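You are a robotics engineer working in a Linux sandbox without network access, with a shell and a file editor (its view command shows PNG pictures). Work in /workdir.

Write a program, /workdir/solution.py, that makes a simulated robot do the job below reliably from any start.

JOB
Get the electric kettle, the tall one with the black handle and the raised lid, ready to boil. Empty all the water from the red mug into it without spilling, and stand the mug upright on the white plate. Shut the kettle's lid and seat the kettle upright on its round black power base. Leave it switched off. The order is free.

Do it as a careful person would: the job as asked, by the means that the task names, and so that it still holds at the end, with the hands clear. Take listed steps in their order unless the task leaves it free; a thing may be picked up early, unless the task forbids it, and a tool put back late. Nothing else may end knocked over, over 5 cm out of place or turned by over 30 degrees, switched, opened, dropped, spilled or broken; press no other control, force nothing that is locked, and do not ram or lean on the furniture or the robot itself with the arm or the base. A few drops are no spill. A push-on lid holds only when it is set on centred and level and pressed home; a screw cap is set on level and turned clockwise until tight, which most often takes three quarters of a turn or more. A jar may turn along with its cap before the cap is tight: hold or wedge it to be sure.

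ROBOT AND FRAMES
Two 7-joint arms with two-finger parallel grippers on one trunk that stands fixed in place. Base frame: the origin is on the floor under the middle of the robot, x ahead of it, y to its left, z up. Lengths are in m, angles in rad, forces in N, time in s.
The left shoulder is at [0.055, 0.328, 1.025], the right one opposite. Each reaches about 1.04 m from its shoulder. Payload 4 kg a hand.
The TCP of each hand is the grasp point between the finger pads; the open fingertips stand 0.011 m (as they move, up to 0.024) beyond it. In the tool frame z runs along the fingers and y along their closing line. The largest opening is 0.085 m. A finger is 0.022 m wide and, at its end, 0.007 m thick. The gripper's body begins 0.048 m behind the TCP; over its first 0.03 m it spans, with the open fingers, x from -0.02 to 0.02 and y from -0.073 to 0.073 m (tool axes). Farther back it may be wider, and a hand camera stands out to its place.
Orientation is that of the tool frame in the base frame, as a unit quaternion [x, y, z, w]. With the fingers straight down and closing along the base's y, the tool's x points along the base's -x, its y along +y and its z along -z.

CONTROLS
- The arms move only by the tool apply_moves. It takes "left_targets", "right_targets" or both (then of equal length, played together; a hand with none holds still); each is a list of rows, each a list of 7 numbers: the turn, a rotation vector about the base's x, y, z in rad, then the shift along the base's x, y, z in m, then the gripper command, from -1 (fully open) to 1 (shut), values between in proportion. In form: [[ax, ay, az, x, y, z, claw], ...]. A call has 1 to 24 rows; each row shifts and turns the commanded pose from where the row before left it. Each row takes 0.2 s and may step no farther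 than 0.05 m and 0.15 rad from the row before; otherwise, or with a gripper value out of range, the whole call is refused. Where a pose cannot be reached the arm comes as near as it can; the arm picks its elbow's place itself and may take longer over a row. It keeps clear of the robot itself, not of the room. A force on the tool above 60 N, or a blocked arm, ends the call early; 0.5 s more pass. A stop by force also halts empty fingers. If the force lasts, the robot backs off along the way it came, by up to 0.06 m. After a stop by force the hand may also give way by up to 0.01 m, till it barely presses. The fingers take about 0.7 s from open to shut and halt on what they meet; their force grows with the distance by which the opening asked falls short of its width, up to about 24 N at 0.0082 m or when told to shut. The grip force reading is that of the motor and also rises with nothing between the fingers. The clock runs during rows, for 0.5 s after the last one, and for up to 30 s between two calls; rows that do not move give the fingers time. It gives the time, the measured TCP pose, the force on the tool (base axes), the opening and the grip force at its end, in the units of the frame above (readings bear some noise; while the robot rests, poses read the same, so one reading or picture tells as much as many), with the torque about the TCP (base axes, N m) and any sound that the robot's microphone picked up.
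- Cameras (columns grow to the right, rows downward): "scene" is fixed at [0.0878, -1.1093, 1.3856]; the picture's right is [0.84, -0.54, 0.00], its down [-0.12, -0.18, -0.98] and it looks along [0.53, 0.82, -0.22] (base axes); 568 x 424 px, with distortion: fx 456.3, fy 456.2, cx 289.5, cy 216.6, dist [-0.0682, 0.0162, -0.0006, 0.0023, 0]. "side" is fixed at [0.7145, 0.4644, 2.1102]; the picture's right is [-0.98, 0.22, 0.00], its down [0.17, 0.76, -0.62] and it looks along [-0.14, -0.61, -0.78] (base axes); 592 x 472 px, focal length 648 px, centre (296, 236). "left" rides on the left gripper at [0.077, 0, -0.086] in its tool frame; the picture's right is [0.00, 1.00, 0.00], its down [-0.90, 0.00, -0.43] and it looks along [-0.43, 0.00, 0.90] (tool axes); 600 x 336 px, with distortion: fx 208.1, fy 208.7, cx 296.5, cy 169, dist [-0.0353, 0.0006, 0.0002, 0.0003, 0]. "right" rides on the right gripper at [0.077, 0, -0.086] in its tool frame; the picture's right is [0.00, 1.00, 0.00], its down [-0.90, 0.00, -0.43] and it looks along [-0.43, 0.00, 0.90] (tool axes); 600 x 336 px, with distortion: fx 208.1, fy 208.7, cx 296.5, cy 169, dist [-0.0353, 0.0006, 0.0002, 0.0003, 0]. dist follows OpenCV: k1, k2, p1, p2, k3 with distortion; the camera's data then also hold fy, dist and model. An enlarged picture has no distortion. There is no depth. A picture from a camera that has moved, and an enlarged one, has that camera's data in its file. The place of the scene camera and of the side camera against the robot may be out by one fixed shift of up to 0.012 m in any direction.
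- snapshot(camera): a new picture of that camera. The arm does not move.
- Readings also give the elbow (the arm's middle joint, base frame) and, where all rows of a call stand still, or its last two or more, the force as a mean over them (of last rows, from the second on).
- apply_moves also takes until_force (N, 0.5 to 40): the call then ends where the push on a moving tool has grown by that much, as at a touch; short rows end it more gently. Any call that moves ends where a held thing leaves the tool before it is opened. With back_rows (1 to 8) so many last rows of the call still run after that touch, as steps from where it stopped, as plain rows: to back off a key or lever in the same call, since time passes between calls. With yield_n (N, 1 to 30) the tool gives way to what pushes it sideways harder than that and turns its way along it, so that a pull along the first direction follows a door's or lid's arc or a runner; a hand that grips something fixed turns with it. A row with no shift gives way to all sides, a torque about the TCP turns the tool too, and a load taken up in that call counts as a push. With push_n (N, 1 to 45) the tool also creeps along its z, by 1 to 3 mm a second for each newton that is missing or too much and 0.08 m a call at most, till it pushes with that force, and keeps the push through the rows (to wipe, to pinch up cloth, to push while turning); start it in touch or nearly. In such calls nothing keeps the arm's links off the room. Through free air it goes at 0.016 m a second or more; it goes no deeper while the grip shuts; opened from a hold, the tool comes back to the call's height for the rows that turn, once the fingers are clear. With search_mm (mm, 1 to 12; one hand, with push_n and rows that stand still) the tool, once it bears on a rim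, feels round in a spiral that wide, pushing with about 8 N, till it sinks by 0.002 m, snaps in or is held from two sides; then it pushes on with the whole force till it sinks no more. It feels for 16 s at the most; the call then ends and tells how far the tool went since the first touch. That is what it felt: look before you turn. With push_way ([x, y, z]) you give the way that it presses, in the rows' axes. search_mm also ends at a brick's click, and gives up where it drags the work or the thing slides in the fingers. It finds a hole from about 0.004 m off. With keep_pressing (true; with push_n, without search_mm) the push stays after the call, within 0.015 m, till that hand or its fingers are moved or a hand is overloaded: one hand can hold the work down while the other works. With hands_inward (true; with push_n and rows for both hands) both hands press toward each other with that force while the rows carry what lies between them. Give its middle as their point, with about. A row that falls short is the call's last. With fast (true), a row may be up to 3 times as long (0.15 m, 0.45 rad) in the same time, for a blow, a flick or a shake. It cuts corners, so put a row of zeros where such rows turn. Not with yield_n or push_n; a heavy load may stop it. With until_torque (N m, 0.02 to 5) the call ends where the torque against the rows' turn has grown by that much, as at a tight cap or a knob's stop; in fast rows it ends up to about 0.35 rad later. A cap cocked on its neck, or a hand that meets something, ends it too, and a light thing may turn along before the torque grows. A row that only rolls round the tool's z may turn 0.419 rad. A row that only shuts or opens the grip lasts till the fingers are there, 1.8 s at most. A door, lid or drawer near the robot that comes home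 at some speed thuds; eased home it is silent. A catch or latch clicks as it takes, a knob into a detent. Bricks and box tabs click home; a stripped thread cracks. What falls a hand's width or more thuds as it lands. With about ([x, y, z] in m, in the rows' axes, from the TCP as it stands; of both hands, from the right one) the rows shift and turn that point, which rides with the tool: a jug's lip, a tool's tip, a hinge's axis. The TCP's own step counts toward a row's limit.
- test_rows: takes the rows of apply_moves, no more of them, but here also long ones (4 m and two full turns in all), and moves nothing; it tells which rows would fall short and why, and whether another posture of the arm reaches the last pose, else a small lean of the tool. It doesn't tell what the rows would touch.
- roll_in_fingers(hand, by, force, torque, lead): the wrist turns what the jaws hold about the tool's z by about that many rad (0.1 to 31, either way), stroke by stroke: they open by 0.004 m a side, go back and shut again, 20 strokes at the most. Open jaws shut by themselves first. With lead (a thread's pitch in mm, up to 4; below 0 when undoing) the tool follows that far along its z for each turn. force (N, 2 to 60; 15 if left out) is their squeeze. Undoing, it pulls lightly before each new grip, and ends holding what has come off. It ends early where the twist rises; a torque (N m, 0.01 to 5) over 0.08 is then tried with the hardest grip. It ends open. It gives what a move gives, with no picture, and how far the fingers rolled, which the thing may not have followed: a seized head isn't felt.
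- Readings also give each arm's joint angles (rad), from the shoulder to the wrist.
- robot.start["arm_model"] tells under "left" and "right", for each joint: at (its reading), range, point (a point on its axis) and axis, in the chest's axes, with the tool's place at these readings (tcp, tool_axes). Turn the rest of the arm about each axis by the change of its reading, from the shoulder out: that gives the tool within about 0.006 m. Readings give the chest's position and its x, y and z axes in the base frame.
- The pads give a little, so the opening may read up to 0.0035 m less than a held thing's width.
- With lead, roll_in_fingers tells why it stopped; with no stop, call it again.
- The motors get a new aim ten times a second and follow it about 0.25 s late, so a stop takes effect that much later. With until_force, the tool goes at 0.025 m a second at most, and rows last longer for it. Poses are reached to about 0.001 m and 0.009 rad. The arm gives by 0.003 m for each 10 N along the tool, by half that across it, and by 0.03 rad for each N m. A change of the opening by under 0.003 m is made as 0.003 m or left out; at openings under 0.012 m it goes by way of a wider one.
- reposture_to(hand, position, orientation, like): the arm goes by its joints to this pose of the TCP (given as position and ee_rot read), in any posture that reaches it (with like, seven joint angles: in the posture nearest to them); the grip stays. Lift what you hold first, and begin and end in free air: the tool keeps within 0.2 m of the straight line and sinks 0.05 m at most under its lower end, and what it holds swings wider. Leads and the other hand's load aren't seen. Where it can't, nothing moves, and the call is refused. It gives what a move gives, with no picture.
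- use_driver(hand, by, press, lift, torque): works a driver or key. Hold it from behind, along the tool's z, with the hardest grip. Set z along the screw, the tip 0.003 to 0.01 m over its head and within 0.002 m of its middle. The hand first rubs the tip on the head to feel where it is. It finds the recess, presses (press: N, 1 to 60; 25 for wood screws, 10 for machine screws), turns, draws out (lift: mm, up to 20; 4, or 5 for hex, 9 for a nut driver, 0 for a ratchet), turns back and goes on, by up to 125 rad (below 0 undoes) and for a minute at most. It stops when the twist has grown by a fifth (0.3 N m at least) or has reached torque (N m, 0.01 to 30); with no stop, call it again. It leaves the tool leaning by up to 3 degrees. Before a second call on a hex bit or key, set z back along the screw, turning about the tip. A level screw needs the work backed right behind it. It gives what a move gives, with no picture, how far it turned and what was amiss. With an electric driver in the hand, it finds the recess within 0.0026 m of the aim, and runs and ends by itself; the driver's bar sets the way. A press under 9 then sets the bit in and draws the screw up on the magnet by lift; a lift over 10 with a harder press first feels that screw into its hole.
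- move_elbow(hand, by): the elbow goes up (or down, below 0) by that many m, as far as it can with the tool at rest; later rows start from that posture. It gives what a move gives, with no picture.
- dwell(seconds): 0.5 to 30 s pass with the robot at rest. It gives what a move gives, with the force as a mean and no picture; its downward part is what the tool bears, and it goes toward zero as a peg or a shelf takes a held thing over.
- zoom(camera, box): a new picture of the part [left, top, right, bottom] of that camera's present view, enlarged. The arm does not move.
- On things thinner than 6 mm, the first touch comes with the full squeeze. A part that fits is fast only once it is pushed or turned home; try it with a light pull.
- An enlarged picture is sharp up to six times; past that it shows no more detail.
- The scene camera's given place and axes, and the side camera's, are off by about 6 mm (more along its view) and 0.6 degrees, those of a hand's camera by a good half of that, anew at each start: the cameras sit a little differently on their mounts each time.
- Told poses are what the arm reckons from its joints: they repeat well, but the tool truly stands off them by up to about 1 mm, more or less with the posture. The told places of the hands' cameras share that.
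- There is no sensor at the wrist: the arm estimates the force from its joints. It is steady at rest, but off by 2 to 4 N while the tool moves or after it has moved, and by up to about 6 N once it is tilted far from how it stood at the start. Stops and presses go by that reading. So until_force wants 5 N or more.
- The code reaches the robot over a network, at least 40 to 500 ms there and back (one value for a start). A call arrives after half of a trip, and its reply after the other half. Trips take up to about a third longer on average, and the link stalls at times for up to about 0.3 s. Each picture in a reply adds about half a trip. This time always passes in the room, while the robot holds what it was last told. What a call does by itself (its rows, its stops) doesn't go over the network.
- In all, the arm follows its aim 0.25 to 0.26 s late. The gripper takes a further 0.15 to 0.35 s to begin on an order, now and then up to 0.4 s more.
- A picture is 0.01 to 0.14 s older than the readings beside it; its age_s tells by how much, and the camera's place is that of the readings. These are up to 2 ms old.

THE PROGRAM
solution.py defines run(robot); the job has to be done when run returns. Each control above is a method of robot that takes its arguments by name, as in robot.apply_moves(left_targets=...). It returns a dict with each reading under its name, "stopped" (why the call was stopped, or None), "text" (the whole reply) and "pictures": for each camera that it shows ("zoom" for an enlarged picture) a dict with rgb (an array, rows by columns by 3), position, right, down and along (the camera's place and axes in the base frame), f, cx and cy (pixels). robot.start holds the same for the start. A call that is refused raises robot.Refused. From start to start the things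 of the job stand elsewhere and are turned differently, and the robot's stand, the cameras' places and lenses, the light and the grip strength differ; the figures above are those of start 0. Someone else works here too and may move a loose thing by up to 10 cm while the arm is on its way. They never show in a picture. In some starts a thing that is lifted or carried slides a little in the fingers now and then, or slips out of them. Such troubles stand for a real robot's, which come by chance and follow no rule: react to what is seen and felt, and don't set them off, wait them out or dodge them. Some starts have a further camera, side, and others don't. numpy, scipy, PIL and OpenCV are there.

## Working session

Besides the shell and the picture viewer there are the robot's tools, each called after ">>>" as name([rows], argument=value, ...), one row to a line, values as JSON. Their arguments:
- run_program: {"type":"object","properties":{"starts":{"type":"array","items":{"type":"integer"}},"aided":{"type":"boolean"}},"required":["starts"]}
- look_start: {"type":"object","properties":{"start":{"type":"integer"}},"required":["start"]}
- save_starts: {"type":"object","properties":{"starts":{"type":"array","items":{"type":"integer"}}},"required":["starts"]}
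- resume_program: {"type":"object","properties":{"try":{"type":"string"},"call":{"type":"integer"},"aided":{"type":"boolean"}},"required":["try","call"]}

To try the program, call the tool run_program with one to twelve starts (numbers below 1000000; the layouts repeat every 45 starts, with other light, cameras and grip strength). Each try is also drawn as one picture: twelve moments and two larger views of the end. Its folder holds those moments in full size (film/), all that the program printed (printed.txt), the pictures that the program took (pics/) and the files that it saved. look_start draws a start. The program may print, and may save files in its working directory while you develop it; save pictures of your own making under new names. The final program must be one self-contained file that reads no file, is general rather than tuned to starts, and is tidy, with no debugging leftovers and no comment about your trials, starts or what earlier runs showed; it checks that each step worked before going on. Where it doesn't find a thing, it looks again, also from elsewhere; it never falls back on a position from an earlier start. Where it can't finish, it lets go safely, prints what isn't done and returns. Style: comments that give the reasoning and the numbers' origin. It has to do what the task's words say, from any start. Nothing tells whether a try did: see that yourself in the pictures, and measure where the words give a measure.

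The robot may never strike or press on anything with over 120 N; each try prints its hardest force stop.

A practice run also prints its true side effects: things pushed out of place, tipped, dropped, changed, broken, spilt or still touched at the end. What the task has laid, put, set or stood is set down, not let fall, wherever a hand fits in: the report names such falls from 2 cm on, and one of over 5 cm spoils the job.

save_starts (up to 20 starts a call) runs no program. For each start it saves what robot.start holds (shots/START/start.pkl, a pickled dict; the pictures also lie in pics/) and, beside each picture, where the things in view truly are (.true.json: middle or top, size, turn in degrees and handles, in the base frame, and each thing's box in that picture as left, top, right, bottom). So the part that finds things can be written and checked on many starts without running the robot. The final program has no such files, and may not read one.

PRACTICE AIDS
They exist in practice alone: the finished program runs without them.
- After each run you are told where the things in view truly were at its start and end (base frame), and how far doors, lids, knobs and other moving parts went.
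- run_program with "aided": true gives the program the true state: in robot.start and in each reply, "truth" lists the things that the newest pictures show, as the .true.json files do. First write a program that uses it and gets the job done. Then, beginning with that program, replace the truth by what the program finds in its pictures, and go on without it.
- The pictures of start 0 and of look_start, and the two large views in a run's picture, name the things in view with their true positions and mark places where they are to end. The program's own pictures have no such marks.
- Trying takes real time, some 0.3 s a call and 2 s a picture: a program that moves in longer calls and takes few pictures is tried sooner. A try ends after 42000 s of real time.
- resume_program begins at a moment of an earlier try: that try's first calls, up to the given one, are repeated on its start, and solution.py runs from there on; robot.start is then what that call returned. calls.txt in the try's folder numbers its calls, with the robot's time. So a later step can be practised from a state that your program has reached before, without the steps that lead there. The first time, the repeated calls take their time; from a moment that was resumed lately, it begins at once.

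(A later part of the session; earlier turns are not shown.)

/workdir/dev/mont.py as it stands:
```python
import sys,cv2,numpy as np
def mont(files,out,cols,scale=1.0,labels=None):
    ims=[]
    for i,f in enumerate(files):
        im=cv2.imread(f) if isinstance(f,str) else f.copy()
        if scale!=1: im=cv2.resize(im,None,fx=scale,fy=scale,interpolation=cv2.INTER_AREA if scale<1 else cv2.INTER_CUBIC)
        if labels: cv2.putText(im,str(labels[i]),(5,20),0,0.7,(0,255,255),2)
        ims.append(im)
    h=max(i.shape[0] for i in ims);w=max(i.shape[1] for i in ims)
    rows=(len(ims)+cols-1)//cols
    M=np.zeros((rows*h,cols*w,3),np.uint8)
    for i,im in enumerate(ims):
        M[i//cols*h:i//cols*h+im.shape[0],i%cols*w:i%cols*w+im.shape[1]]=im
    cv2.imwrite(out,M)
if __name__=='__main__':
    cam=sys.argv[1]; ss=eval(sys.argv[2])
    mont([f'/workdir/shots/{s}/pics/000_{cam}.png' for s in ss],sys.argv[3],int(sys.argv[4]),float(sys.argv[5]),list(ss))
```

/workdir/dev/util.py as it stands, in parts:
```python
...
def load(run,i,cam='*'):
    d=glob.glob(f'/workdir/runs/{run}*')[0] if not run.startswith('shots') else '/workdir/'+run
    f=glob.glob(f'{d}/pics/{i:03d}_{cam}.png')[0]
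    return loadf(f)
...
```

```bash
cd /workdir && cat src/e_camera.py src/f_fit.py src/g_eyes.py
```

```text
# ---------------------------------------------------------------- the cameras

class View:
    """One picture, with the camera's told pose and the spheres that cover the arms at that time."""

    def __init__(self, camera, picture, blockers):
        self.camera, self.blockers = camera, blockers
        axes = np.transpose([picture[axis] for axis in ("right", "down", "along")])
        self.told = pose(picture["position"], Rotation.from_matrix(axes).as_rotvec())
        self.focal = np.array([picture["f"], picture.get("fy", picture["f"])])
        self.centre = np.array([picture["cx"], picture["cy"]])
        self.distortion = picture.get("dist", np.zeros(5))
        self.rgb = np.asarray(picture["rgb"], np.float32)
        self.size = np.array(self.rgb.shape[1::-1])

    @property
    def pose(self):
        return self.told @ pose(self.camera.error[:3], self.camera.error[3:])

    def project(self, points, frame=None):
        """Pixels of points in the base frame; points behind the camera land far outside."""
        frame = self.pose if frame is None else frame
        local = (points - origin(frame)) @ frame[:3, :3]
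        x, y = np.moveaxis(np.clip(local[..., :2] / np.maximum(local[..., 2:], 1e-6), -2.2, 2.2), -1, 0)
        k1, k2, p1, p2, k3 = self.distortion
        r2 = x * x + y * y
        gain = 1 + r2 * (k1 + r2 * (k2 + r2 * k3))
        bent = [x * gain + 2 * p1 * x * y + p2 * (r2 + 2 * x * x), y * gain + p1 * (r2 + 2 * y * y) + 2 * p2 * x * y]
        return self.centre + self.focal * np.stack(bent, -1)

    def contains(self, pixels, margin=2):
        return ((pixels > margin) & (pixels < self.size - 1 - margin)).all(-1)

    def colours(self, points):
        """The picture's colours at a table of points."""
        pixels = self.project(points).astype(np.float32)
        return cv2.remap(self.rgb, pixels, None, cv2.INTER_LINEAR, borderMode=cv2.BORDER_REPLICATE)


def unblocked(points, eye, blockers):
    """Which points the eye sees past the spheres; those that hold the eye itself do not count."""
    centres, radii = blockers[:, :3] - eye, blockers[:, 3]
    rays = unit(points - eye)
    along = np.clip(rays @ centres.T, 0, norm(points - eye)[:, None])
    hit = norm(centres) ** 2 - 2 * along * (rays @ centres.T) + along ** 2 < (radii + 0.002) ** 2
    return ~(hit & (norm(centres) > radii + 0.01)).any(1)


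class Camera:
    """A camera on a hand or in the room, with the error of its told pose as far as that is known."""

    def __init__(self, robot, name, arms):
        self.robot, self.name, self.arms = robot, name, arms
        self.arm = next((arm for arm in arms if arm.side == name), None)
        self.error = np.zeros(6)  # a shift and a turn, in its own axes
        # The spreads of that error are those that the robot's description gives.
        self.spread = np.array([2, 2, 4, 5, 5, 5] if self.arm else [9, 9, 12, 10, 10, 10]) / 1000
        self.trusted = self.arm is not None
        self.first = View(self, robot.start["pictures"][name], np.zeros((0, 4)))
        self.mount = inverse(self.arm.pose) @ self.first.told if self.arm else self.first.told

    @property
    def pose(self):
        told = self.arm.pose @ self.mount if self.arm else self.mount
        return told @ pose(self.error[:3], self.error[3:])

    def blockers(self):
        return np.vstack([arm.hull() for arm in self.arms])

    def wide(self):
        return View(self, self.robot.snapshot(camera=self.name)["pictures"][self.name], self.blockers())

    def close_up(self, points, margin):
        """An enlarged picture of these points and of a margin round them."""
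        frame, size = self.pose, self.first.size
        pixels = self.first.project(points, frame)
        margin = margin * self.first.focal / norm(points - origin(frame)).min()
        low, high = np.maximum(pixels.min(0) - margin, 0), np.minimum(pixels.max(0) + margin, size)
        half = size / 2 * np.clip(((high - low) / size).max(), 1 / 6, 1)  # past six times it shows no more
        middle = np.clip((low + high) / 2, half, size - half)
        box = np.rint(np.r_[middle - half, middle + half]).astype(int).tolist()
        return View(self, self.robot.zoom(camera=self.name, box=box)["pictures"]["zoom"], self.blockers())


# ---------------------------------------------------------------- fitting shapes to pictures

DEPTHS = np.cumsum(np.linspace(0.003, 0.014, 32))  # where a ray is probed, out to 0.27 m
SLOTS = np.arange(-24, 25)  # the places at which a picture is read across an edge


def visible_edges(thing, things, eye, blockers):
    """A thing's edges that show from a place: points, the way across them in the picture, cues."""
    rows = placed(thing.edges(apply(inverse(thing.pose), eye[None])[0]), thing.pose)
    rows = rows[unblocked(rows[:, :3], eye, blockers)]
    points, rays = rows[:, :3], unit(eye - rows[:, :3])
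    across = np.cross(rows[:, 3:6], rays)
    end_on = norm(across) < 0.3
    across = unit(across) * np.sign(np.einsum("ij,ij->i", across, rows[:, 6:9]))[:, None]
    probes = rays[:, None] * np.minimum(DEPTHS, norm(eye - points)[:, None])[..., None]
    sunk = np.minimum(thing.distance(points), 0) - 0.0012  # the solid is a little fuller than the thing
    shown = ~end_on & (thing.distance(points[:, None] + probes).min(1) > sunk)
    outline = shown & (rows[:, 10] > 0)
    beside = (points + 0.003 * across)[outline, None] + rays[outline, None] * np.r_[DEPTHS[:18], -DEPTHS[:18]][:, None]
    shown[outline] = thing.distance(beside).min(1) > 0
    for other in things:
        if other is not thing and other.pose is not None:
            nearest = np.einsum("ij,ij->i", other.middle - points, rays)[:, None]
            near = shown & (norm(points + nearest * rays - other.middle) < other.REACH)
            depths = np.clip(nearest + np.linspace(-1, 1, 48) * other.REACH, 0.01, norm(eye - points)[:, None])
            shown[near] = other.distance(points[near, None] + rays[near, None] * depths[near, :, None]).min(1) > 0.001
    return points[shown], across[shown], rows[shown, 9].astype(int)


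class Scan:
    """How strongly a picture shows an edge at each distance across each expected edge of a thing."""

    def __init__(self, view, thing, things, reach):
        self.view, self.thing = view, thing
        eye = origin(view.pose)
        points, across, cues = visible_edges(thing, things, eye, view.blockers)
        inside = view.contains(view.project(points), 4)
        self.points, self.across, self.cues = points[inside], across[inside], cues[inside]
        self.pixel = norm(view.project(self.points + 0.001 * self.across) - view.project(self.points)) ** -1 * 0.001
        self.step = np.maximum(0.6 * self.pixel, reach / 20)
        self.strength = np.zeros((len(self.points), len(SLOTS) - 2))
        if len(self.points):
            ladder = self.points[:, None] + (self.across * self.step[:, None])[:, None] * SLOTS[:, None]
            # Three readings side by side average out the worktop's speckle.
            along = 0.0015 * unit(np.cross(self.across, eye - self.points))[:, None]
            colours = sum(view.colours(ladder + side * along) for side in (-1, 0, 1)) / 3
            change = colours[:, 2:] - colours[:, :-2]
            change /= 25 + cv2.blur(colours.mean(2), (17, 1))[:, 1:-1, None]
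            signed = np.einsum("nsc,nc->ns", change, CUES[self.cues])
            self.strength = np.where((self.cues == ANY)[:, None], norm(change) / 2, np.maximum(signed, 0))

    def slopes(self, pivot):
        """How far each edge moves across itself with a shift, and a turn about the pivot."""
        return np.hstack([self.across, np.cross(self.points - pivot, self.across)])

    def peaks(self, reach):
        """For each edge the likeliest offset, and how clearly (0 to 1) an edge shows there."""
        left, middle, right = self.strength[:, :-2], self.strength[:, 1:-1], self.strength[:, 2:]
        offsets = SLOTS[2:-2] * self.step[:, None]
        clear = np.where((middle >= left) & (middle > right), middle ** 2 / (middle ** 2 + 0.1 ** 2), 0)
        merit = np.sqrt(middle) * clear * np.exp(-0.5 * (offsets / (reach + self.pixel[:, None])) ** 2)
        best = np.arange(len(merit)), merit.argmax(1)
        vertex = (right - left)[best] / (4 * middle - 2 * left - 2 * right + 1e-9)[best]
        return offsets[best] + np.clip(vertex, -0.5, 0.5) * self.step, clear[best]


def twisted(frame, pivot, twist):
    return shifted(turned(frame, pivot, twist[3:]), twist[:3])


def search(sightings, things, pivot, spread, tries=1000):
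    """The twist, within about the given spreads, that lays most edges on seen ones, and its score."""
    reach = min(2 * (spread[:3].max() + 0.07 * spread[3:].max()), 0.035)
    scans = [Scan(view, thing, things, reach) for view, thing in sightings]
    slopes = np.vstack([scan.slopes(pivot) / scan.step[:, None] for scan in scans]).astype(np.float32)
    if len(slopes) < 10:
        return np.zeros(6), 0
    strength = np.vstack([scan.strength for scan in scans])
    votes = strength ** 2 / (strength ** 2 + 0.15 ** 2)
    votes = np.pad(votes - votes.mean(1, keepdims=True), ((0, 0), (1, 1)))
    random, best = np.random.default_rng(0), np.zeros((1, 6))
    for size, blur in ((1, 2.0), (0.4, 1.4), (0.2, 1.0), (0.1, 0.7)):
        table = cv2.GaussianBlur(votes, (13, 1), blur)
        twists = best[random.integers(len(best), size=tries)] + size * spread * random.standard_normal((tries, 6))
        twists[:len(best)] = best
        slots = np.clip(twists.astype(np.float32) @ slopes.T + 0.5 - SLOTS[0], 0, len(SLOTS) - 1).astype(int)
        scores = table[np.arange(len(table)), slots].mean(1) - 0.002 * norm(twists / spread) ** 2
        best = twists[np.argsort(-scores)[:12]]
    return best[0], scores.max() * len(table)


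def refine(sightings, things, priors, cameras=(), reaches=(0.004, 0.002, 0.001, 0.001)):
    """Moves things, and the given cameras, till the edges match in all sightings (view, thing).

    priors holds for each thing to be moved where it is expected, a pivot, and the spreads of a
    twist about it. Returns each sighting's scan with its edges' agreement (0 to 1), and each
    thing's remaining uncertainty.
    """
    slots = {item: slice(6 * i, 6 * i + 6) for i, item in enumerate([*priors, *cameras])}
    spreads = np.concatenate([prior.spread for prior in priors.values()] + [camera.spread for camera in cameras])
    for reach in reaches:
        state = np.concatenate([prior.twist_to(thing.pose) for thing, prior in priors.items()]
                               + [camera.error for camera in cameras])
        scans = [Scan(view, thing, things, 2 * reach) for view, thing in sightings]
        slopes = [np.zeros((len(scan.points), len(spreads))) for scan in scans]
        for scan, table in zip(scans, slopes):
            if scan.thing in slots:
                table[:, slots[scan.thing]] = scan.slopes(priors[scan.thing].pivot)
            if scan.view.camera in slots:
                frame = scan.view.pose
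                table[:, slots[scan.view.camera]] = -scan.slopes(origin(frame)) @ np.kron(np.eye(2), frame[:3, :3])
        slopes, pixel = np.vstack(slopes), np.concatenate([scan.pixel for scan in scans])
        offsets, clear = np.hstack([scan.peaks(reach) for scan in scans])
        # Neighbouring edges share their errors, so each counts as if it were four times as rough.
        noise, step = 0.0003 + 0.5 * pixel, np.zeros(len(spreads))
        for tolerance in (reach, reach / 2, reach / 2):
            agreement = clear / (1 + ((offsets - slopes @ step) / (tolerance + pixel)) ** 2) ** 2
            weighted = slopes.T * agreement / (4 * noise) ** 2
            information = weighted @ slopes + np.diag(spreads ** -2.0)
            step = np.linalg.solve(information, weighted @ offsets - state / spreads ** 2)
        for thing, prior in priors.items():
            thing.pose = twisted(thing.pose, prior.pivot, step[slots[thing]])
        for camera in cameras:
            camera.error = camera.error + step[slots[camera]]
    near = np.abs(offsets - slopes @ step) < 0.001 + pixel
    for scan, part in zip(scans, np.split(np.arange(len(near)), np.cumsum([len(scan.points) for scan in scans]))):
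        scan.agreement, scan.residual = (clear * near)[part], (offsets - slopes @ step)[part]
    doubt = np.sqrt(np.diag(np.linalg.inv(information)))
    return scans, {thing: doubt[slots[thing]] for thing in priors}


class Prior(namedtuple("Prior", "pose pivot spread")):
    def twist_to(self, frame):
        moved = apply(frame @ inverse(self.pose), self.pivot[None])[0]
        return np.r_[moved - self.pivot, turn_between(self.pose, frame)]


# ---------------------------------------------------------------- finding the things

# The part of the worktop that is searched: all that the right hand can reach.
CELL = 0.003
GRID = np.stack(np.meshgrid(np.arange(0.25, 1.15, CELL), np.arange(-1.05, 0.45, CELL), COUNTER, indexing="ij"), -1)[:, :, 0]


def mark_votes(view, height, rings, colour):
    """For each place on the worktop, how well a thing's round top shows there, and how much of it could."""
    points = GRID + height * UP
    coarse = points[2::5, 2::5]
    free = unblocked(coarse.reshape(-1, 3), origin(view.pose), view.blockers).reshape(coarse.shape[:2])
    seen = view.contains(view.project(points)) & np.kron(free, np.ones((5, 5), bool))
    colours = view.colours(points)
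    grey = colours.mean(2)
    cells = int(1.4 * rings[0][0] / CELL)
    x, y = np.mgrid[-cells:cells + 1, -cells:cells + 1] * CELL
    radii, votes = np.hypot(x, y) + 1e-9, 0
    for radius, cue in rings:
        slopes = np.gradient(cv2.GaussianBlur(colours @ CUES[cue], (3, 3), 0.5)) / (12 + cv2.blur(grey, (7, 7)) / 2)
        slopes *= seen / (np.hypot(*slopes) + 0.1)
        band = np.exp(-0.5 * ((radii - radius) / 0.002) ** 2)
        band /= band.sum()
        votes = votes + sum(cv2.filter2D(slope, -1, band * way / radii) for slope, way in zip(slopes, (x, y)))
    # Light and dark count against the picture's own middle grey. The mug's red lies round its white inside.
    light = grey / np.median(view.rgb.mean(2)) - 1
    tint = {RED: 8 * (colours[..., 0] / (3 * grey + 10) - 0.47), WHITE: light, DARK: -2 * light}[colour]
    patch, gain = (radii < 1.4 * rings[0][0], 6) if colour == RED else (radii < 0.9 * rings[0][0], 1)
    fill = np.minimum(gain * cv2.filter2D(np.clip(tint, 0, 1) * seen, -1, patch / patch.sum()), 1)
    return cv2.dilate(votes * (0.15 + fill), np.ones((3, 3))), cv2.filter2D(seen.astype(float), -1, band)


def likely_places(votes):
    """The three places that the summed votes of some views favour, the likeliest first."""
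    score, places = votes[0] / (1 + votes[1]), []
    for _ in range(3):
        places.append(GRID[np.unravel_index(score.argmax(), score.shape)])
        score[norm(GRID - places[-1]) < 0.04] = -1
    return places


def spreads(across, up=1e-4, tilt=1e-4, yaw=1e-4):
    return np.array([across, across, up, tilt, tilt, yaw])


def agreement(scans):
    """The share of the expected edges that the pictures show, and how many were expected."""
    values = np.concatenate([scan.agreement for scan in scans] + [[]])
    return values.sum() / max(len(values), 1), len(values)


class Eyes:
    """Keeps the things' poses up to date."""

    SURE = 0.42  # a true fit finds over half of its edges, a false one under a third

    def __init__(self, robot, arms, things):
        self.arms, self.things = arms, things
        self.mug, self.kettle, self.plate, self.base = things
        self.cameras = [Camera(robot, name, arms) for name in robot.start["pictures"]]
        self.hands = {camera.arm: camera for camera in self.cameras if camera.arm}
        self.fingers = [(camera.first, Fingers(arm)) for arm, camera in self.hands.items()]
        refine(self.fingers, [], {}, list(self.hands.values()), (0.005, 0.003, 0.0015, 0.001))
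        self.votes, self.sightings = {}, {}

    def trusted(self):
        return [camera for camera in self.cameras if camera.trusted]

    def close_ups(self, thing, cameras, margin):
        """Enlarged pictures of a thing from those cameras that see enough of it."""
        sightings = []
        for camera in cameras:
            points = visible_edges(thing, self.things, origin(camera.pose), camera.blockers())[0]
            points = points[camera.first.contains(camera.first.project(points, camera.pose))]
            if len(points) >= 25:
                sightings.append((camera.close_up(points, margin), thing))
        return sightings

    def prior(self, thing):
        """How freely a standing thing may lie: the base may rest on its cord, a vessel on either dish."""
        propped = thing is self.base or thing is not self.plate and any(
            norm((thing.place - dish.place)[:2]) < dish.RADIUS + thing.RADIUS - 0.005 for dish in (self.plate, self.base))
        if propped:
            return Prior(thing.pose, thing.place, spreads(0.01, 0.005, 0.07, 0.2))
        place = thing.place * [1, 1, 0] + COUNTER * UP
        return Prior(standing(place, yaw_of(thing.pose)), place, spreads(0.01, 0.0005, 0.003, 0.2))

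    def shift(self, thing, sightings, pivot, spread, tries=1000):
        twist, score = search(sightings, self.things, pivot, spread, tries)
        thing.pose = twisted(thing.pose, pivot, twist)
        return score

    def spin(self, thing, sightings):
        """Tries the handle at every side; the present side is kept unless another is clearly better."""
        before, tried = thing.pose, []
        for turn in np.arange(18) * 20 * DEG:
            thing.pose = before @ standing([0, 0, 0], turn)
            score = self.shift(thing, sightings, thing.place, spreads(0.003, yaw=0.12), 100)
            tried.append((score + 8 * (turn == 0), thing.pose))
        thing.pose = max(tried, key=lambda pair: pair[0])[1]

    def settle(self, thing, sightings, spin=False):
        """Fits a standing thing that is within about 0.03 m of its pose; says whether it is there."""
        for _ in range(3):
            prior = self.prior(thing)
            thing.pose = prior.pose
            self.shift(thing, sightings, prior.pivot, np.minimum(prior.spread, spreads(0.008, 1, 1, 0.08)))
            if norm(thing.place - prior.pivot) < 0.006:
                break
        if spin and thing.HANDLE is not None:
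            self.spin(thing, sightings)
        share, count = agreement(refine(sightings, self.things, {thing: self.prior(thing)})[0])
        return share > self.SURE and count > 40

    def follow(self, arm, sightings):
        """Fits a held thing, which may have slid, or sagged about the grip; says whether it is there."""
        thing, grip, best = arm.load, origin(arm.pose), (0, None)
        expected = arm.pose @ arm.hold
        for sag in np.array([0, 12, 24, -12]) * DEG:
            thing.pose = turned(expected, grip, -sag * expected[:3, 1])
            for spread in (spreads(0.004, 0.006, 0.08, 0.1), spreads(0.002, 0.002, 0.04, 0.04)):
                self.shift(thing, sightings, grip, spread)
            prior = Prior(expected, grip, spreads(0.004, 0.008, 0.15, 0.15))
            share, _ = agreement(refine(sightings, self.things, {thing: prior})[0])
            best = max(best, (share, thing.pose), key=lambda pair: pair[0])
            if share > self.SURE + 0.15:
                break
        thing.pose = best[1] if best[0] > self.SURE else expected
        arm.hold = inverse(arm.pose) @ thing.pose
        return best[0] > self.SURE

    def look(self, thing, spin=False):
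        """Updates a thing's pose from where the cameras are; says whether the thing was seen."""
        sightings = self.close_ups(thing, self.trusted(), 0.035)
        for arm in self.arms:
            if arm.load is thing:
                return bool(sightings) and self.follow(arm, sightings)
        before = thing.pose
        if sightings and self.settle(thing, sightings, spin):
            return True
        self.hunt([thing])
        self.glance(self.trusted())
        if self.identify(thing):
            return True
        thing.pose = before
        return False

    def peek(self, thing):
        """A look at a thing that is mostly hidden: its old pose is the better one unless it has clearly moved."""
        before = thing.pose
        if self.look(thing) and norm(thing.place - origin(before)) < 0.006:
            thing.pose = before

    def lid_raised(self):
        """Looks whether the kettle's lid is up or down, by which of the two has more edges to show."""
        kettle, found = self.kettle, {}
        kettle.lid = Kettle.RAISED
        sightings = self.close_ups(kettle, self.trusted(), 0.035)
        for kettle.lid in (Kettle.RAISED, 0):
            scans = [Scan(view, kettle, self.things, 0.004) for view, _ in sightings]
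            found[kettle.lid] = sum((clear * (np.abs(offsets) < 0.003) - 0.4).sum()
                                    for offsets, clear in (scan.peaks(0.002) for scan in scans))
        kettle.lid = max(found, key=found.get)
        return kettle.lid > 0

    # A hunt gathers votes over several views, and close-ups of the favourite places.

    def hunt(self, things):
        self.votes = {thing: 0 for thing in things}
        self.sightings = {thing: [] for thing in things}

    def glance(self, cameras):
        for view in [camera.wide() for camera in cameras]:
            for thing in self.votes:
                self.votes[thing] = self.votes[thing] + np.array(mark_votes(view, *thing.MARK))
        for thing, votes in self.votes.items():
            thing.pose = standing(likely_places(votes)[0])
        for thing in self.votes:
            self.sightings[thing] += self.close_ups(thing, cameras, 0.06)

    def identify(self, thing):
        """Whether one of the favourite places holds the thing."""
        for rank, place in enumerate(likely_places(self.votes[thing])):
            thing.pose = standing(place)
            sightings = self.close_ups(thing, self.trusted(), 0.06) if rank else self.sightings[thing]
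            if sightings:
                self.shift(thing, sightings, place, spreads(0.012))
                if self.settle(thing, sightings, spin=True):
                    return True
        return False

    def calibrate(self):
        """Moves cameras and things till all views agree; then takes in the room's cameras too."""
        for thing, sightings in self.sightings.items():
            self.shift(thing, sightings, thing.place, spreads(0.012))
            if thing is self.kettle:
                self.spin(thing, sightings)
        sightings = sum(self.sightings.values(), self.fingers)
        refine(sightings, self.things, {thing: self.prior(thing) for thing in self.things},
               list(self.hands.values()), (0.006, 0.004, 0.002, 0.001, 0.001))
        for camera in self.cameras:
            if not camera.arm:
                self.enlist(camera)

    def enlist(self, camera):
        """Finds a room camera's error from the things, whose poses the hands' cameras have given."""
        sightings = [pair for thing in self.things for pair in self.close_ups(thing, [camera], 0.06)]
        if len(sightings) < 3:
            return
        pivot = np.mean([thing.place for thing in self.things], 0)
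        twist, _ = search(sightings, self.things, pivot, np.array([0.013] * 3 + [0.008] * 3), 2000)
        seen_from = inverse(camera.mount) @ inverse(twisted(np.eye(4), pivot, twist)) @ camera.pose
        camera.error = np.r_[origin(seen_from), turn_between(np.eye(4), seen_from)]
        scans, _ = refine(sightings, self.things, {}, [camera], (0.004, 0.002, 0.001, 0.001))
        camera.trusted = agreement(scans)[0] > self.SURE
        for view, thing in sightings if camera.trusted else []:
            self.sightings[thing].append((view, thing))
```

```bash
cd /workdir && cat dev/wrap.py dev/show.py dev/build.sh dev/pm.py dev/mk.sh; ls runs/022_start2 | head -20; du -sh runs; df -h /workdir | tail -1
```

```text
# ======== dev only
import pickle, sys, traceback, time as _time
NAMES = {'mug': 'mug', 'kettle': 'electric kettle', 'plate': 'side plate', 'power base': 'kettle base'}
MID = {'mug': [.0182, 0, .0475], 'kettle': [.032, 0, .111], 'plate': [0, 0, .01], 'power base': [0, 0, .0115]}
np.set_printoptions(precision=3, suppress=True, linewidth=200)
class Spy:
    def __init__(s, robot):
        s.r = robot; s.start = robot.start; s.Refused = robot.Refused; s.T = {}; s.n = 0; s.t = 0; s.pics = 0; s.fresh = set(); s.lines = []
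        s.take(robot.start, 'start')
    def take(s, r, name):
        s.t = r.get('time', s.t)
        for t in r.get('truth', []): s.T[t['name']] = t; s.fresh.add(t['name'])
        if name not in ('zoom', 'snapshot', 'start'):
            for l in r['text'].split('\n'):
                if l and not l.startswith(('time', 'left_', 'right_', 'chest', 'truth', 'right joints', 'left joints')) and 'would reach' not in l and 'every row' not in l and 'as much as was asked' not in l:
                    say('    >', name[:4], l[:170])
        return r
    def __getattr__(s, name):
        def call(**k):
            s.n += 1; s.pics += name in ('zoom', 'snapshot')
            try: return s.take(getattr(s.r, name)(**k), name)
            except s.Refused as e: say('    REFUSED', name, str(e)[:150]); raise
        return call
SPY = JOB = None; LOG = []; VIEWS = {}
def say(*a): print('%5.0f [%d/%d]' % (SPY.t, SPY.n, SPY.pics) if SPY else '', *a, flush=True)
def err(t):
    T = SPY.T.get(NAMES[t.name])
    if T is None or t.pose is None: return ''
    d = (apply(t.pose, np.array([MID[t.name]]))[0] - T['centre']) * 1000
    return 'e(%.0f %.0f %.0f)' % tuple(d) + (' y%.0f/%.0f' % (yaw_of(t.pose) / DEG, T['yaw']) if t.HANDLE is not None else '') + ' t%.0f/%d' % (tilt_of(t.pose) / DEG, T['tilt']) + ('' if NAMES[t.name] in SPY.fresh else ' old')
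def state():
    return dict(things={t.name: t.pose for t in JOB.things}, lid=JOB.kettle.lid, errors={c.name: c.error for c in JOB.eyes.cameras},
                arms={a.side: (a.pose, a.angles, a.gap, a.load and a.load.name, a.hold) for a in JOB.arms})
_vinit = View.__init__
def vinit(s, camera, picture, blockers):
    _vinit(s, camera, picture, blockers); s.number = SPY.pics
    if len(blockers): VIEWS[SPY.pics] = (camera.name, blockers.astype(np.float32))
View.__init__ = vinit
_agree = agreement; LAST = [0, 0]
def agreement(scans):
    LAST[:] = _agree(scans); return tuple(LAST)
def logged(name):
    f = getattr(Eyes, name)
    def g(s, *a, **k):
        e = dict(what=name, thing=a[0].name if a and isinstance(a[0], Thing) else None, first=SPY.pics + 1, before=state(), call=SPY.n); SPY.fresh = set(); c = _time.process_time()
        out = f(s, *a, **k)
        e.update(last=SPY.pics, after=state(), out=out, T={k: v for k, v in SPY.T.items() if 'kettle' in k or k in NAMES.values()}); LOG.append(e)
        if e['thing']:
            held = [x for x in JOB.arms if x.load is a[0]]
            extra = ' HELD gap%.4f F%s' % (held[0].gap, held[0].force.round(0)) if held else ''
            say('  ', name, a[0].name, 'ok' if out else 'NOT SEEN', 'a%.2f/%d' % tuple(LAST), err(a[0]), extra, '%.1fs' % (_time.process_time() - c), '#%d' % (len(LOG) - 1))
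        elif name == 'lid_raised': say('   lid', out, SPY.T.get('kettle lid', {}).get('now'), '#%d' % (len(LOG) - 1))
        elif name == 'calibrate': say('   trusted', [c.name for c in s.trusted()])
        return out
    setattr(Eyes, name, g)
for n in ('look', 'identify', 'lid_raised', 'glance', 'calibrate'): logged(n)
def told(name):
    f = getattr(Job, name)
    def g(s, *a, **k):
        say(name, *[x.name if isinstance(x, Thing) else x.side if isinstance(x, Arm) else '' for x in a], *(['F', a[0].force.round(0), 'gap', a[0].gap] if a and isinstance(a[0], Arm) else []))
        if name == 'begin' and a[0]:
            p = a[0][0]; z = p.paths[1][-1][:3, 2]; say('   plan %s cost %.1f az %.0f pitch %.0f' % (p.arm.side, p.cost, bearing(z) / DEG, np.arcsin(-z[2]) / DEG))
        out = f(s, *a, **k)
        if name == 'stands_on': o = inverse(a[1].seat()) @ a[0].pose; say('   on seat', origin(o), 'tilt %.1f' % (tilt_of(o) / DEG), out)
        if name == 'convey':
            say('   end pose: tilt %.0f yaw %.0f' % (tilt_of(out[-1]) / DEG, yaw_of(out[0]) / DEG), origin(out[-1]) - a[2].place, 'q', a[0].angles.round(1))
        return out
    setattr(Job, name, g)
for n in ('find', 'empty_mug', 'place_mug', 'shut_lid', 'seat_kettle', 'swivel', 'begin', 'lift', 'convey', 'set_down', 'release', 'put_back', 'stands_on'):
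    _name = n; told(n); getattr(Job, n).__name__ = n
_rinit = Retry.__init__
Retry.__init__ = lambda s, m: (say('RETRY', m, JOB.right.force.round(0), JOB.right.gap), _rinit(s, m))[1]
_jinit = Job.__init__
def jinit(s, robot):
    global JOB; JOB = s; _jinit(s, robot)
Job.__init__ = jinit
_run = run
def run(robot):
    global SPY
    real = sys.stdout; sys.stdout = open('out.txt', 'w')
    try:
        SPY = Spy(robot); _run(SPY)
    except Exception: traceback.print_exc(file=sys.stdout)
    finally:
        say('end'); pickle.dump((LOG, VIEWS), open('log.pkl', 'wb')); sys.stdout.close(); sys.stdout = real
import sys,re,glob
# usage: show.py RUN [from_time] [to_time] [all]
f=glob.glob(f'/workdir/runs/{sys.argv[1]}/out.txt')[0]; a=float(sys.argv[2]) if len(sys.argv)>2 else 0; b=float(sys.argv[3]) if len(sys.argv)>3 else 1e9; mode=sys.argv[4] if len(sys.argv)>4 else ''
for l in open(f):
    l=l.rstrip(); m=re.match(r' *(\d+) \[',l)
    if m and not a<=int(m.group(1))<=b: continue
    e=re.search(r'e\((\S+) (\S+) (\S+)\)',l)
    if mode!='all' and e and ' ok ' in l and max(abs(float(x)) for x in e.groups())<4 and not ('HELD' in l and mode=='held'): continue
    if mode!='all' and re.search(r'\] (begin|stands_on|find|convey)',l): continue
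    l=re.sub(r' +',' ',l).replace('; the commanded pose is now the measured one','').replace('look ','').replace('HELD ','').replace('stopped in row','row'); l=re.sub(r' \d+\.\ds',"",l)
    print(l[:140])
#!/bin/bash
# usage: build.sh [extra dev files...]   -> solution.py
cd /workdir; cat src/*.py "$@" > solution.py; python3 -m py_compile solution.py
import sys,glob; sys.path.insert(0,'/workdir/dev')
from mont import mont
# usage: pm.py RUN "[indices by order, start pictures left out]" cols scale
run=sys.argv[1]; cols=int(sys.argv[3]); sc=float(sys.argv[4]) if len(sys.argv)>4 else 1
d=glob.glob(f'/workdir/runs/{run}*')[0]
al=[f for f in sorted(glob.glob(f'{d}/pics/*.png')) if '/000_' not in f]
ids=range(len(al)) if sys.argv[2]=='all' else eval(sys.argv[2])
fs=[al[i] for i in ids if -len(al)<=i<len(al)]
mont(fs,'/workdir/v/a.png',cols,sc,[f'{i}' for i in ids][:len(fs)]); print(len(al))
#!/bin/bash
cd /workdir; dev/build.sh
(timeout 560 python3 dev/mock.py "$1[::2]" $2 > v/o1.txt 2>&1 & timeout 560 python3 dev/mock.py "$1[1::2]" $2 > v/o2.txt 2>&1; wait); cat v/o1.txt v/o2.txt | cut -c1-${3:-420}
calls.txt
film
film.png
log.pkl
out.txt
pics
printed.txt
solution.py
2.0G	runs
/dev/vda        252G  3.8G   78G   5% /
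```

```bash
cd /workdir && python dev/show.py 022_start2 | cut -c1-190 | head -120
```

```text
 36 [43/33] trusted ['scene', 'right', 'left', 'side']
 36 [43/33] empty_mug
 36 [59/49] plan right cost 1.5 az 72 pitch 25
 110 [83/65] lift right F [1. 2. 4.] gap 0.0133
 143 [119/95] end pose: tilt 112 yaw -14 [ 0.049 -0.07 0.322] q [ 0.1 0.6 0.3 1.2 -1.4 1.5 1.7]
 183 [137/106] place_mug
 210 [163/127] RETRY the mug has slid in the fingers [ 2. -1. -1.] 0.0117
 210 [163/127] place_mug
 210 [163/127] put_back right F [ 2. -1. -1.] gap 0.0117
 234 [167/127] release right F [ 1. 1. -2.] gap 0.0117
 247 [176/131] RETRY no way found to carry it on [2. 2. 2.] 0.0239
 247 [176/131] place_mug
 247 [183/138] on seat [-0.04 0.286 -0.007] tilt 0.0 False
 247 [197/152] plan right cost 1.7 az 84 pitch 35
 296 [221/168] lift right F [1. 2. 3.] gap 0.0143
 309 [239/182] RETRY the mug has slid in the fingers [ 1. 2. -2.] 0.012
 309 [239/182] place_mug
 332 [263/202] end pose: tilt 0 yaw -81 [-0. 0. 0.006] q [-0.8 0.6 0.2 2.2 -1.9 1.4 2.6]
 332 [263/202] set_down right F [ 2. 0. -1.] gap 0.0117
 345 [269/206] release right F [ 2. -0. -0.] gap 0.0117
 359 [286/218] on seat [-0. -0. -0.] tilt 0.3 True
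 359 [286/218] shut_lid
 359 [298/230] lid True 81.9 #60
 359 [298/230] plan right cost 0.4 az -0 pitch 40
 401 [320/246] lid False 3.0 #64
 401 [320/246] plan right cost 0.2 az 45 pitch 65
 428 [341/257] > appl heard: click
 432 [347/261] lid False -0.0 #68
 432 [347/261] seat_kettle
 432 [355/269] on seat [-0.111 0.62 -0.013] tilt 0.3 False
 432 [370/284] plan right cost 1.4 az 58 pitch 40
 483 [393/299] lift right F [-0. 2. 0.] gap 0.026
 513 [418/318] kettle NOT SEEN a0.14/1083 e(-13 -102 42) y91/-147 t15/51 gap0.0260 F[ 2. 1. -12.] #83
 522 [424/322] kettle NOT SEEN a0.15/928 e(-13 -102 42) y91/-147 t15/51 gap0.0260 F[ 2. 1. -12.] #84
 522 [425/322] REFUSED reposture_to it found no way there; nothing moved
 522 [426/322] > test left hand would fall short: row 8 (row 8: joint 4 at its end (1 is at the shoulder); short by 0.02 m and 0.052 rad; no
 522 [427/322] > test left hand would fall short: row 16 (row 16: joint 4 at its end (1 is at the shoulder); short by 0.015 m and 0.087 rad;
 531 [429/322] RETRY the kettle is not seen in the hand [ 2. 1. -12.] 0.026
 531 [429/322] seat_kettle
 534 [435/326] kettle NOT SEEN a0.15/1082 e(-13 -102 43) y91/-147 t15/51 gap0.0260 F[ 1. 2. -10.] #85
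 542 [441/330] kettle NOT SEEN a0.15/924 e(-13 -102 43) y91/-147 t15/51 gap0.0260 F[ 1. 2. -10.] #86
 542 [442/330] REFUSED reposture_to it found no way there; nothing moved
 542 [443/330] > test left hand would fall short: row 8 (row 8: joint 4 at its end (1 is at the shoulder); short by 0.02 m and 0.052 rad; no
 542 [444/330] > test left hand would fall short: row 16 (row 16: joint 4 at its end (1 is at the shoulder); short by 0.014 m and 0.087 rad;
 552 [446/330] RETRY the kettle is not seen in the hand [ 1. 2. -10.] 0.026
 552 [446/330] seat_kettle
 554 [452/334] kettle NOT SEEN a0.15/1091 e(-13 -102 43) y91/-147 t15/51 gap0.0260 F[ 1. 2. -10.] #87
 562 [458/338] kettle NOT SEEN a0.15/891 e(-13 -102 43) y91/-147 t15/51 gap0.0260 F[ 1. 2. -10.] #88
 562 [459/338] REFUSED reposture_to it found no way there; nothing moved
 562 [460/338] > test left hand would fall short: row 8 (row 8: joint 4 at its end (1 is at the shoulder); short by 0.02 m and 0.052 rad; no
 562 [461/338] > test left hand would fall short: row 16 (row 16: joint 4 at its end (1 is at the shoulder); short by 0.014 m and 0.087 rad;
 572 [463/338] RETRY the kettle is not seen in the hand [ 1. 2. -10.] 0.026
 572 [463/338] seat_kettle
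 574 [469/342] kettle NOT SEEN a0.15/1083 e(-13 -102 42) y91/-148 t15/51 gap0.0260 F[ 2. 2. -10.] #89
 582 [475/346] kettle NOT SEEN a0.14/923 e(-13 -102 42) y91/-148 t15/51 gap0.0260 F[ 2. 2. -10.] #90
 582 [476/346] REFUSED reposture_to it found no way there; nothing moved
 582 [477/346] > test left hand would fall short: row 8 (row 8: joint 4 at its end (1 is at the shoulder); short by 0.019 m and 0.052 rad; n
 582 [478/346] > test left hand would fall short: row 16 (row 16: joint 4 at its end (1 is at the shoulder); short by 0.014 m and 0.087 rad;
 592 [480/346] RETRY the kettle is not seen in the hand [ 2. 2. -10.] 0.026
 592 [480/346] seat_kettle
 594 [486/350] kettle NOT SEEN a0.15/1090 e(-13 -102 42) y91/-148 t15/51 gap0.0260 F[ 2. 1. -11.] #91
 602 [492/354] kettle NOT SEEN a0.15/924 e(-13 -102 42) y91/-148 t15/51 gap0.0260 F[ 2. 1. -11.] #92
 602 [493/354] REFUSED reposture_to it found no way there; nothing moved
 602 [494/354] > test left hand would fall short: row 8 (row 8: joint 4 at its end (1 is at the shoulder); short by 0.019 m and 0.052 rad; n
 602 [495/354] > test left hand would fall short: row 16 (row 16: joint 4 at its end (1 is at the shoulder); short by 0.014 m and 0.087 rad;
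 612 [497/354] RETRY the kettle is not seen in the hand [ 2. 1. -11.] 0.026
 612 [497/354] seat_kettle
 615 [503/358] kettle NOT SEEN a0.15/1092 e(-13 -101 42) y91/-148 t15/51 gap0.0260 F[ 2. 1. -11.] #93
 623 [509/362] kettle NOT SEEN a0.14/926 e(-13 -101 42) y91/-148 t15/51 gap0.0260 F[ 2. 1. -11.] #94
 623 [510/362] REFUSED reposture_to it found no way there; nothing moved
 623 [511/362] > test left hand would fall short: row 8 (row 8: joint 4 at its end (1 is at the shoulder); short by 0.02 m and 0.052 rad; no
 623 [512/362] > test left hand would fall short: row 16 (row 16: joint 4 at its end (1 is at the shoulder); short by 0.015 m and 0.087 rad;
 632 [514/362] RETRY the kettle is not seen in the hand [ 2. 1. -11.] 0.026
 632 [514/362] seat_kettle
 635 [520/366] kettle NOT SEEN a0.15/1084 e(-13 -102 42) y91/-148 t15/51 gap0.0260 F[ 1. 1. -9.] #95
 643 [526/370] kettle NOT SEEN a0.14/886 e(-13 -102 42) y91/-148 t15/51 gap0.0260 F[ 1. 1. -9.] #96
 643 [527/370] REFUSED reposture_to it found no way there; nothing moved
 643 [528/370] > test left hand would fall short: row 8 (row 8: joint 4 at its end (1 is at the shoulder); short by 0.02 m and 0.052 rad; no
 643 [529/370] > test left hand would fall short: row 16 (row 16: joint 4 at its end (1 is at the shoulder); short by 0.014 m and 0.087 rad;
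 653 [531/370] RETRY the kettle is not seen in the hand [ 1. 1. -9.] 0.026
 653 [531/370] seat_kettle
 655 [537/374] kettle NOT SEEN a0.15/1085 e(-13 -102 42) y91/-148 t15/51 gap0.0260 F[ 2. 1. -9.] #97
 662 [543/378] kettle NOT SEEN a0.15/927 e(-13 -102 42) y91/-148 t15/51 gap0.0260 F[ 2. 1. -9.] #98
 662 [544/378] REFUSED reposture_to it found no way there; nothing moved
 662 [545/378] > test left hand would fall short: row 8 (row 8: joint 4 at its end (1 is at the shoulder); short by 0.021 m and 0.052 rad; n
 662 [546/378] > test left hand would fall short: row 16 (row 16: joint 4 at its end (1 is at the shoulder); short by 0.015 m and 0.087 rad;
 672 [548/378] RETRY the kettle is not seen in the hand [ 2. 1. -9.] 0.026
 672 [548/378] seat_kettle
 674 [554/382] kettle NOT SEEN a0.15/1084 e(-13 -101 42) y91/-148 t15/51 gap0.0260 F[ 2. 1. -9.] #99
 682 [560/386] kettle NOT SEEN a0.14/921 e(-13 -101 42) y91/-148 t15/51 gap0.0260 F[ 2. 1. -9.] #100
 682 [561/386] REFUSED reposture_to it found no way there; nothing moved
 682 [562/386] > test left hand would fall short: row 8 (row 8: joint 4 at its end (1 is at the shoulder); short by 0.02 m and 0.052 rad; no
 682 [563/386] > test left hand would fall short: row 16 (row 16: joint 4 at its end (1 is at the shoulder); short by 0.014 m and 0.087 rad;
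 692 [565/386] RETRY the kettle is not seen in the hand [ 2. 1. -9.] 0.026
 692 [565/386] seat_kettle
 694 [571/390] kettle NOT SEEN a0.15/1077 e(-13 -101 43) y91/-148 t15/51 gap0.0260 F[ 1. 1. -10.] #101
 702 [577/394] kettle NOT SEEN a0.15/889 e(-13 -101 43) y91/-148 t15/51 gap0.0260 F[ 1. 1. -10.] #102
 702 [578/394] REFUSED reposture_to it found no way there; nothing moved
 702 [579/394] > test left hand would fall short: row 8 (row 8: joint 4 at its end (1 is at the shoulder); short by 0.02 m and 0.052 rad; no
 702 [580/394] > test left hand would fall short: row 16 (row 16: joint 4 at its end (1 is at the shoulder); short by 0.015 m and 0.087 rad;
 711 [582/394] RETRY the kettle is not seen in the hand [ 1. 1. -10.] 0.026
 711 [582/394] seat_kettle
 713 [588/398] kettle NOT SEEN a0.15/1085 e(-13 -101 43) y91/-148 t15/51 gap0.0260 F[ 1. 1. -9.] #103
 721 [594/402] kettle NOT SEEN a0.14/925 e(-13 -100 43) y91/-148 t15/51 gap0.0260 F[ 1. 1. -9.] #104
 721 [595/402] REFUSED reposture_to it found no way there; nothing moved
 721 [596/402] > test left hand would fall short: row 8 (row 8: joint 4 at its end (1 is at the shoulder); short by 0.02 m and 0.052 rad; no
 721 [597/402] > test left hand would fall short: row 16 (row 16: joint 4 at its end (1 is at the shoulder); short by 0.014 m and 0.087 rad;
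 730 [599/402] RETRY the kettle is not seen in the hand [ 1. 1. -9.] 0.026
 730 [599/402] seat_kettle
 733 [605/406] kettle NOT SEEN a0.15/1072 e(-13 -101 42) y91/-148 t15/51 gap0.0260 F[ 1. 2. -10.] #105
 741 [611/410] kettle NOT SEEN a0.15/925 e(-13 -100 42) y91/-148 t15/51 gap0.0260 F[ 1. 2. -10.] #106
 741 [612/410] REFUSED reposture_to it found no way there; nothing moved
 741 [613/410] > test left hand would fall short: row 8 (row 8: joint 4 at its end (1 is at the shoulder); short by 0.019 m and 0.052 rad; n
 741 [614/410] > test left hand would fall short: row 16 (row 16: joint 4 at its end (1 is at the shoulder); short by 0.014 m and 0.087 rad;
 750 [616/410] RETRY the kettle is not seen in the hand [ 1. 2. -10.] 0.026
Not done: seat kettle (the kettle is not seen in the hand).
 750 [616/410] put_back right F [ 1. 2. -10.] gap 0.026
 754 [617/410] > appl row 13 (right hand): the held thing left the tool
 757 [618/410] release right F [-4. -1. 1.] gap 0.0
 778 [634/422] end
```

```bash
cd /workdir && python dev/show.py 022_start2 430 525 all | cut -c1-190 | head -60; python - <<'E'
import pickle
LOG,V=pickle.load(open('/workdir/runs/022_start2/log.pkl','rb'))
for i in range(78,85): print(i,LOG[i]['thing'],LOG[i]['first'],LOG[i]['last'],[V[k][0] for k in range(LOG[i]['first'],LOG[i]['last']+1)])
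E
```

```text
 432 [347/261] lid False -0.0 #68
 432 [347/261] seat_kettle
 432 [347/261] stands_on kettle power base
 432 [351/265] kettle ok a0.71/1253 e(1 -1 -0) y152/153 t0/0 #69
 432 [355/269] power base ok a0.63/644 e(-2 -1 1) t0/0 #70
 432 [355/269] on seat [-0.111 0.62 -0.013] tilt 0.3 False
 432 [358/272] mug ok a0.76/265 e(-1 -1 -0) y-80/-80 t0/0 #71
 432 [362/276] kettle ok a0.70/1253 e(1 -1 -0) y152/153 t0/0 #72
 432 [366/280] plate ok a0.96/378 e(-1 -0 -0) t0/0 #73
 432 [370/284] power base ok a0.64/644 e(-2 -1 1) t0/0 #74
 432 [370/284] begin
 432 [370/284] plan right cost 1.4 az 58 pitch 40
 458 [377/287] mug ok a0.77/265 e(-1 -1 -0) y-80/-80 t0/0 #75
 458 [381/291] kettle ok a0.67/1489 e(1 -1 -0) y152/153 t0/0 #76
 466 [386/295] kettle ok a0.69/1616 e(1 -1 -0) y152/153 t0/0 #77
 474 [391/299] kettle ok a0.68/1489 e(1 -1 -0) y152/153 t0/0 #78
 483 [393/299] lift right F [-0. 2. 0.] gap 0.026
 487 [398/303] kettle ok a0.68/1376 e(-0 -1 -0) y152/152 t10/10 gap0.0317 F[ 2. 0. -16.] #79
 493 [403/307] kettle ok a0.69/1389 e(0 -1 -1) y151/151 t16/16 gap0.0343 F[ 1. 2. -17.] #80
 493 [403/307] convey right power base F [ 1. 2. -17.] gap 0.0343
 500 [409/311] kettle ok a0.70/1391 e(0 -1 -1) y151/151 t16/16 gap0.0343 F[ 1. 1. -16.] #81
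 500 [412/314] power base ok a0.67/533 e(-2 -1 1) t0/0 #82
 513 [418/318] kettle NOT SEEN a0.14/1083 e(-13 -102 42) y91/-147 t15/51 gap0.0260 F[ 2. 1. -12.] #83
 522 [424/322] kettle NOT SEEN a0.15/928 e(-13 -102 42) y91/-147 t15/51 gap0.0260 F[ 2. 1. -12.] #84
 522 [425/322] REFUSED reposture_to it found no way there; nothing moved
 522 [426/322] > test left hand would fall short: row 8 (row 8: joint 4 at its end (1 is at the shoulder); short by 0.02 m and 0.052 rad; no
 522 [427/322] > test left hand would fall short: row 16 (row 16: joint 4 at its end (1 is at the shoulder); short by 0.015 m and 0.087 rad;
Not done: seat kettle (the kettle is not seen in the hand).
78 kettle 296 299 ['scene', 'right', 'left', 'side']
79 kettle 300 303 ['scene', 'right', 'left', 'side']
80 kettle 304 307 ['scene', 'right', 'left', 'side']
81 kettle 308 311 ['scene', 'right', 'left', 'side']
82 power base 312 314 ['scene', 'left', 'side']
83 kettle 315 318 ['scene', 'right', 'left', 'side']
84 kettle 319 322 ['scene', 'right', 'left', 'side']
```

```bash
cd /workdir && python dev/pm.py 022_start2 "[295,296,297,298,299,300,301,302,307,308,309,310,314,315,316,317]" 4 0.62
```

```text
314
```

View /workdir/v/a.png

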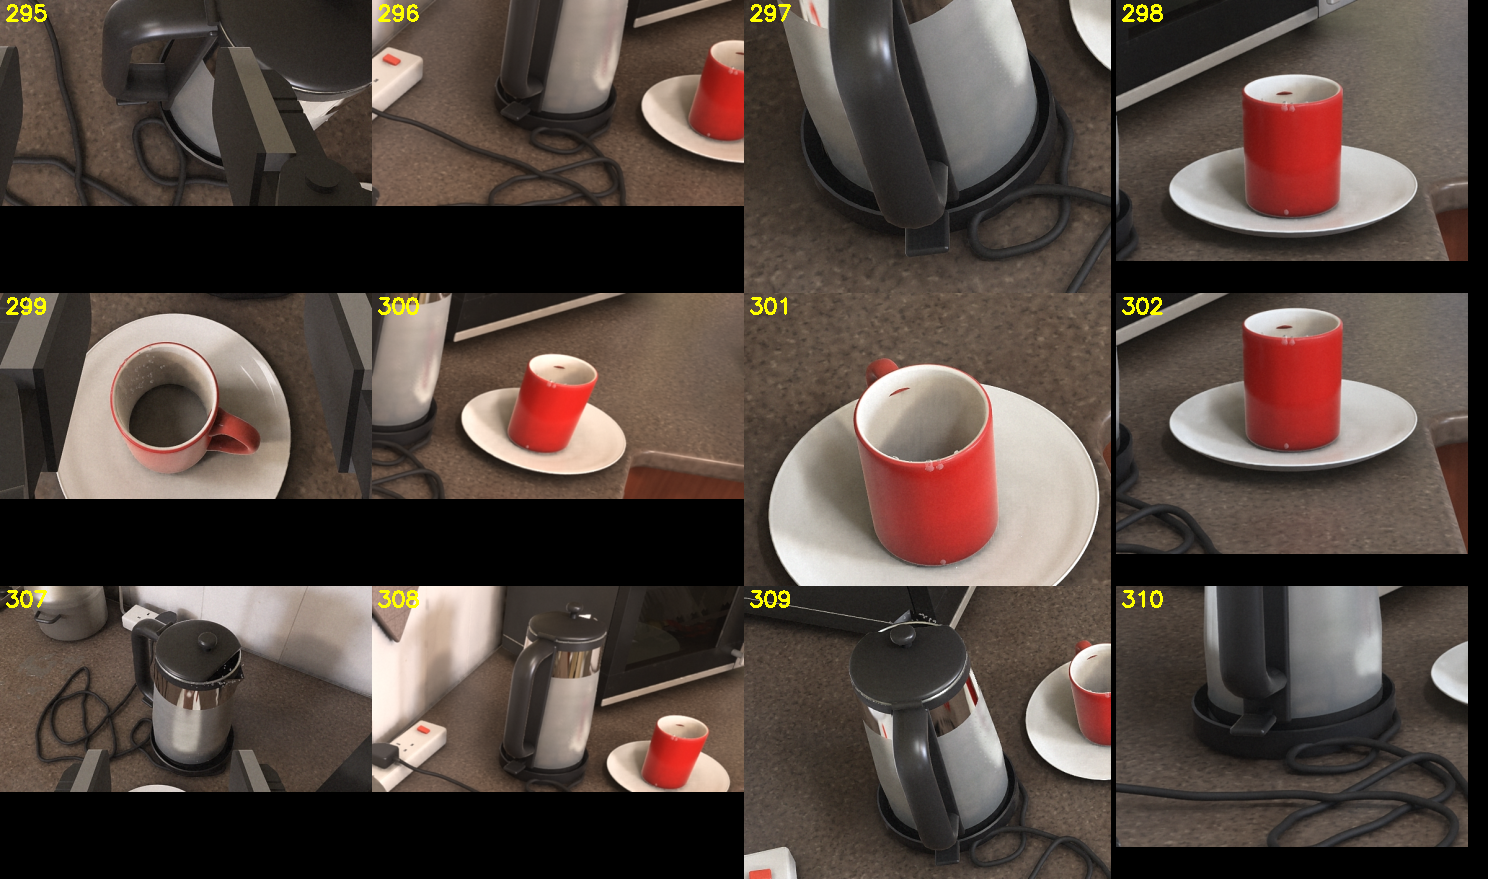

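```bash
cd /workdir && sed -i "s|d=glob.glob(f'/workdir/runs/{run}\*')\[0\]|d=f'/workdir/runs/{run}'|" dev/pm.py && python dev/pm.py 022_start2 "[295,296,297,298,299,300,301,302,307,308,309,310,314,315,316,317]" 4 0.62
```

```text
422
```

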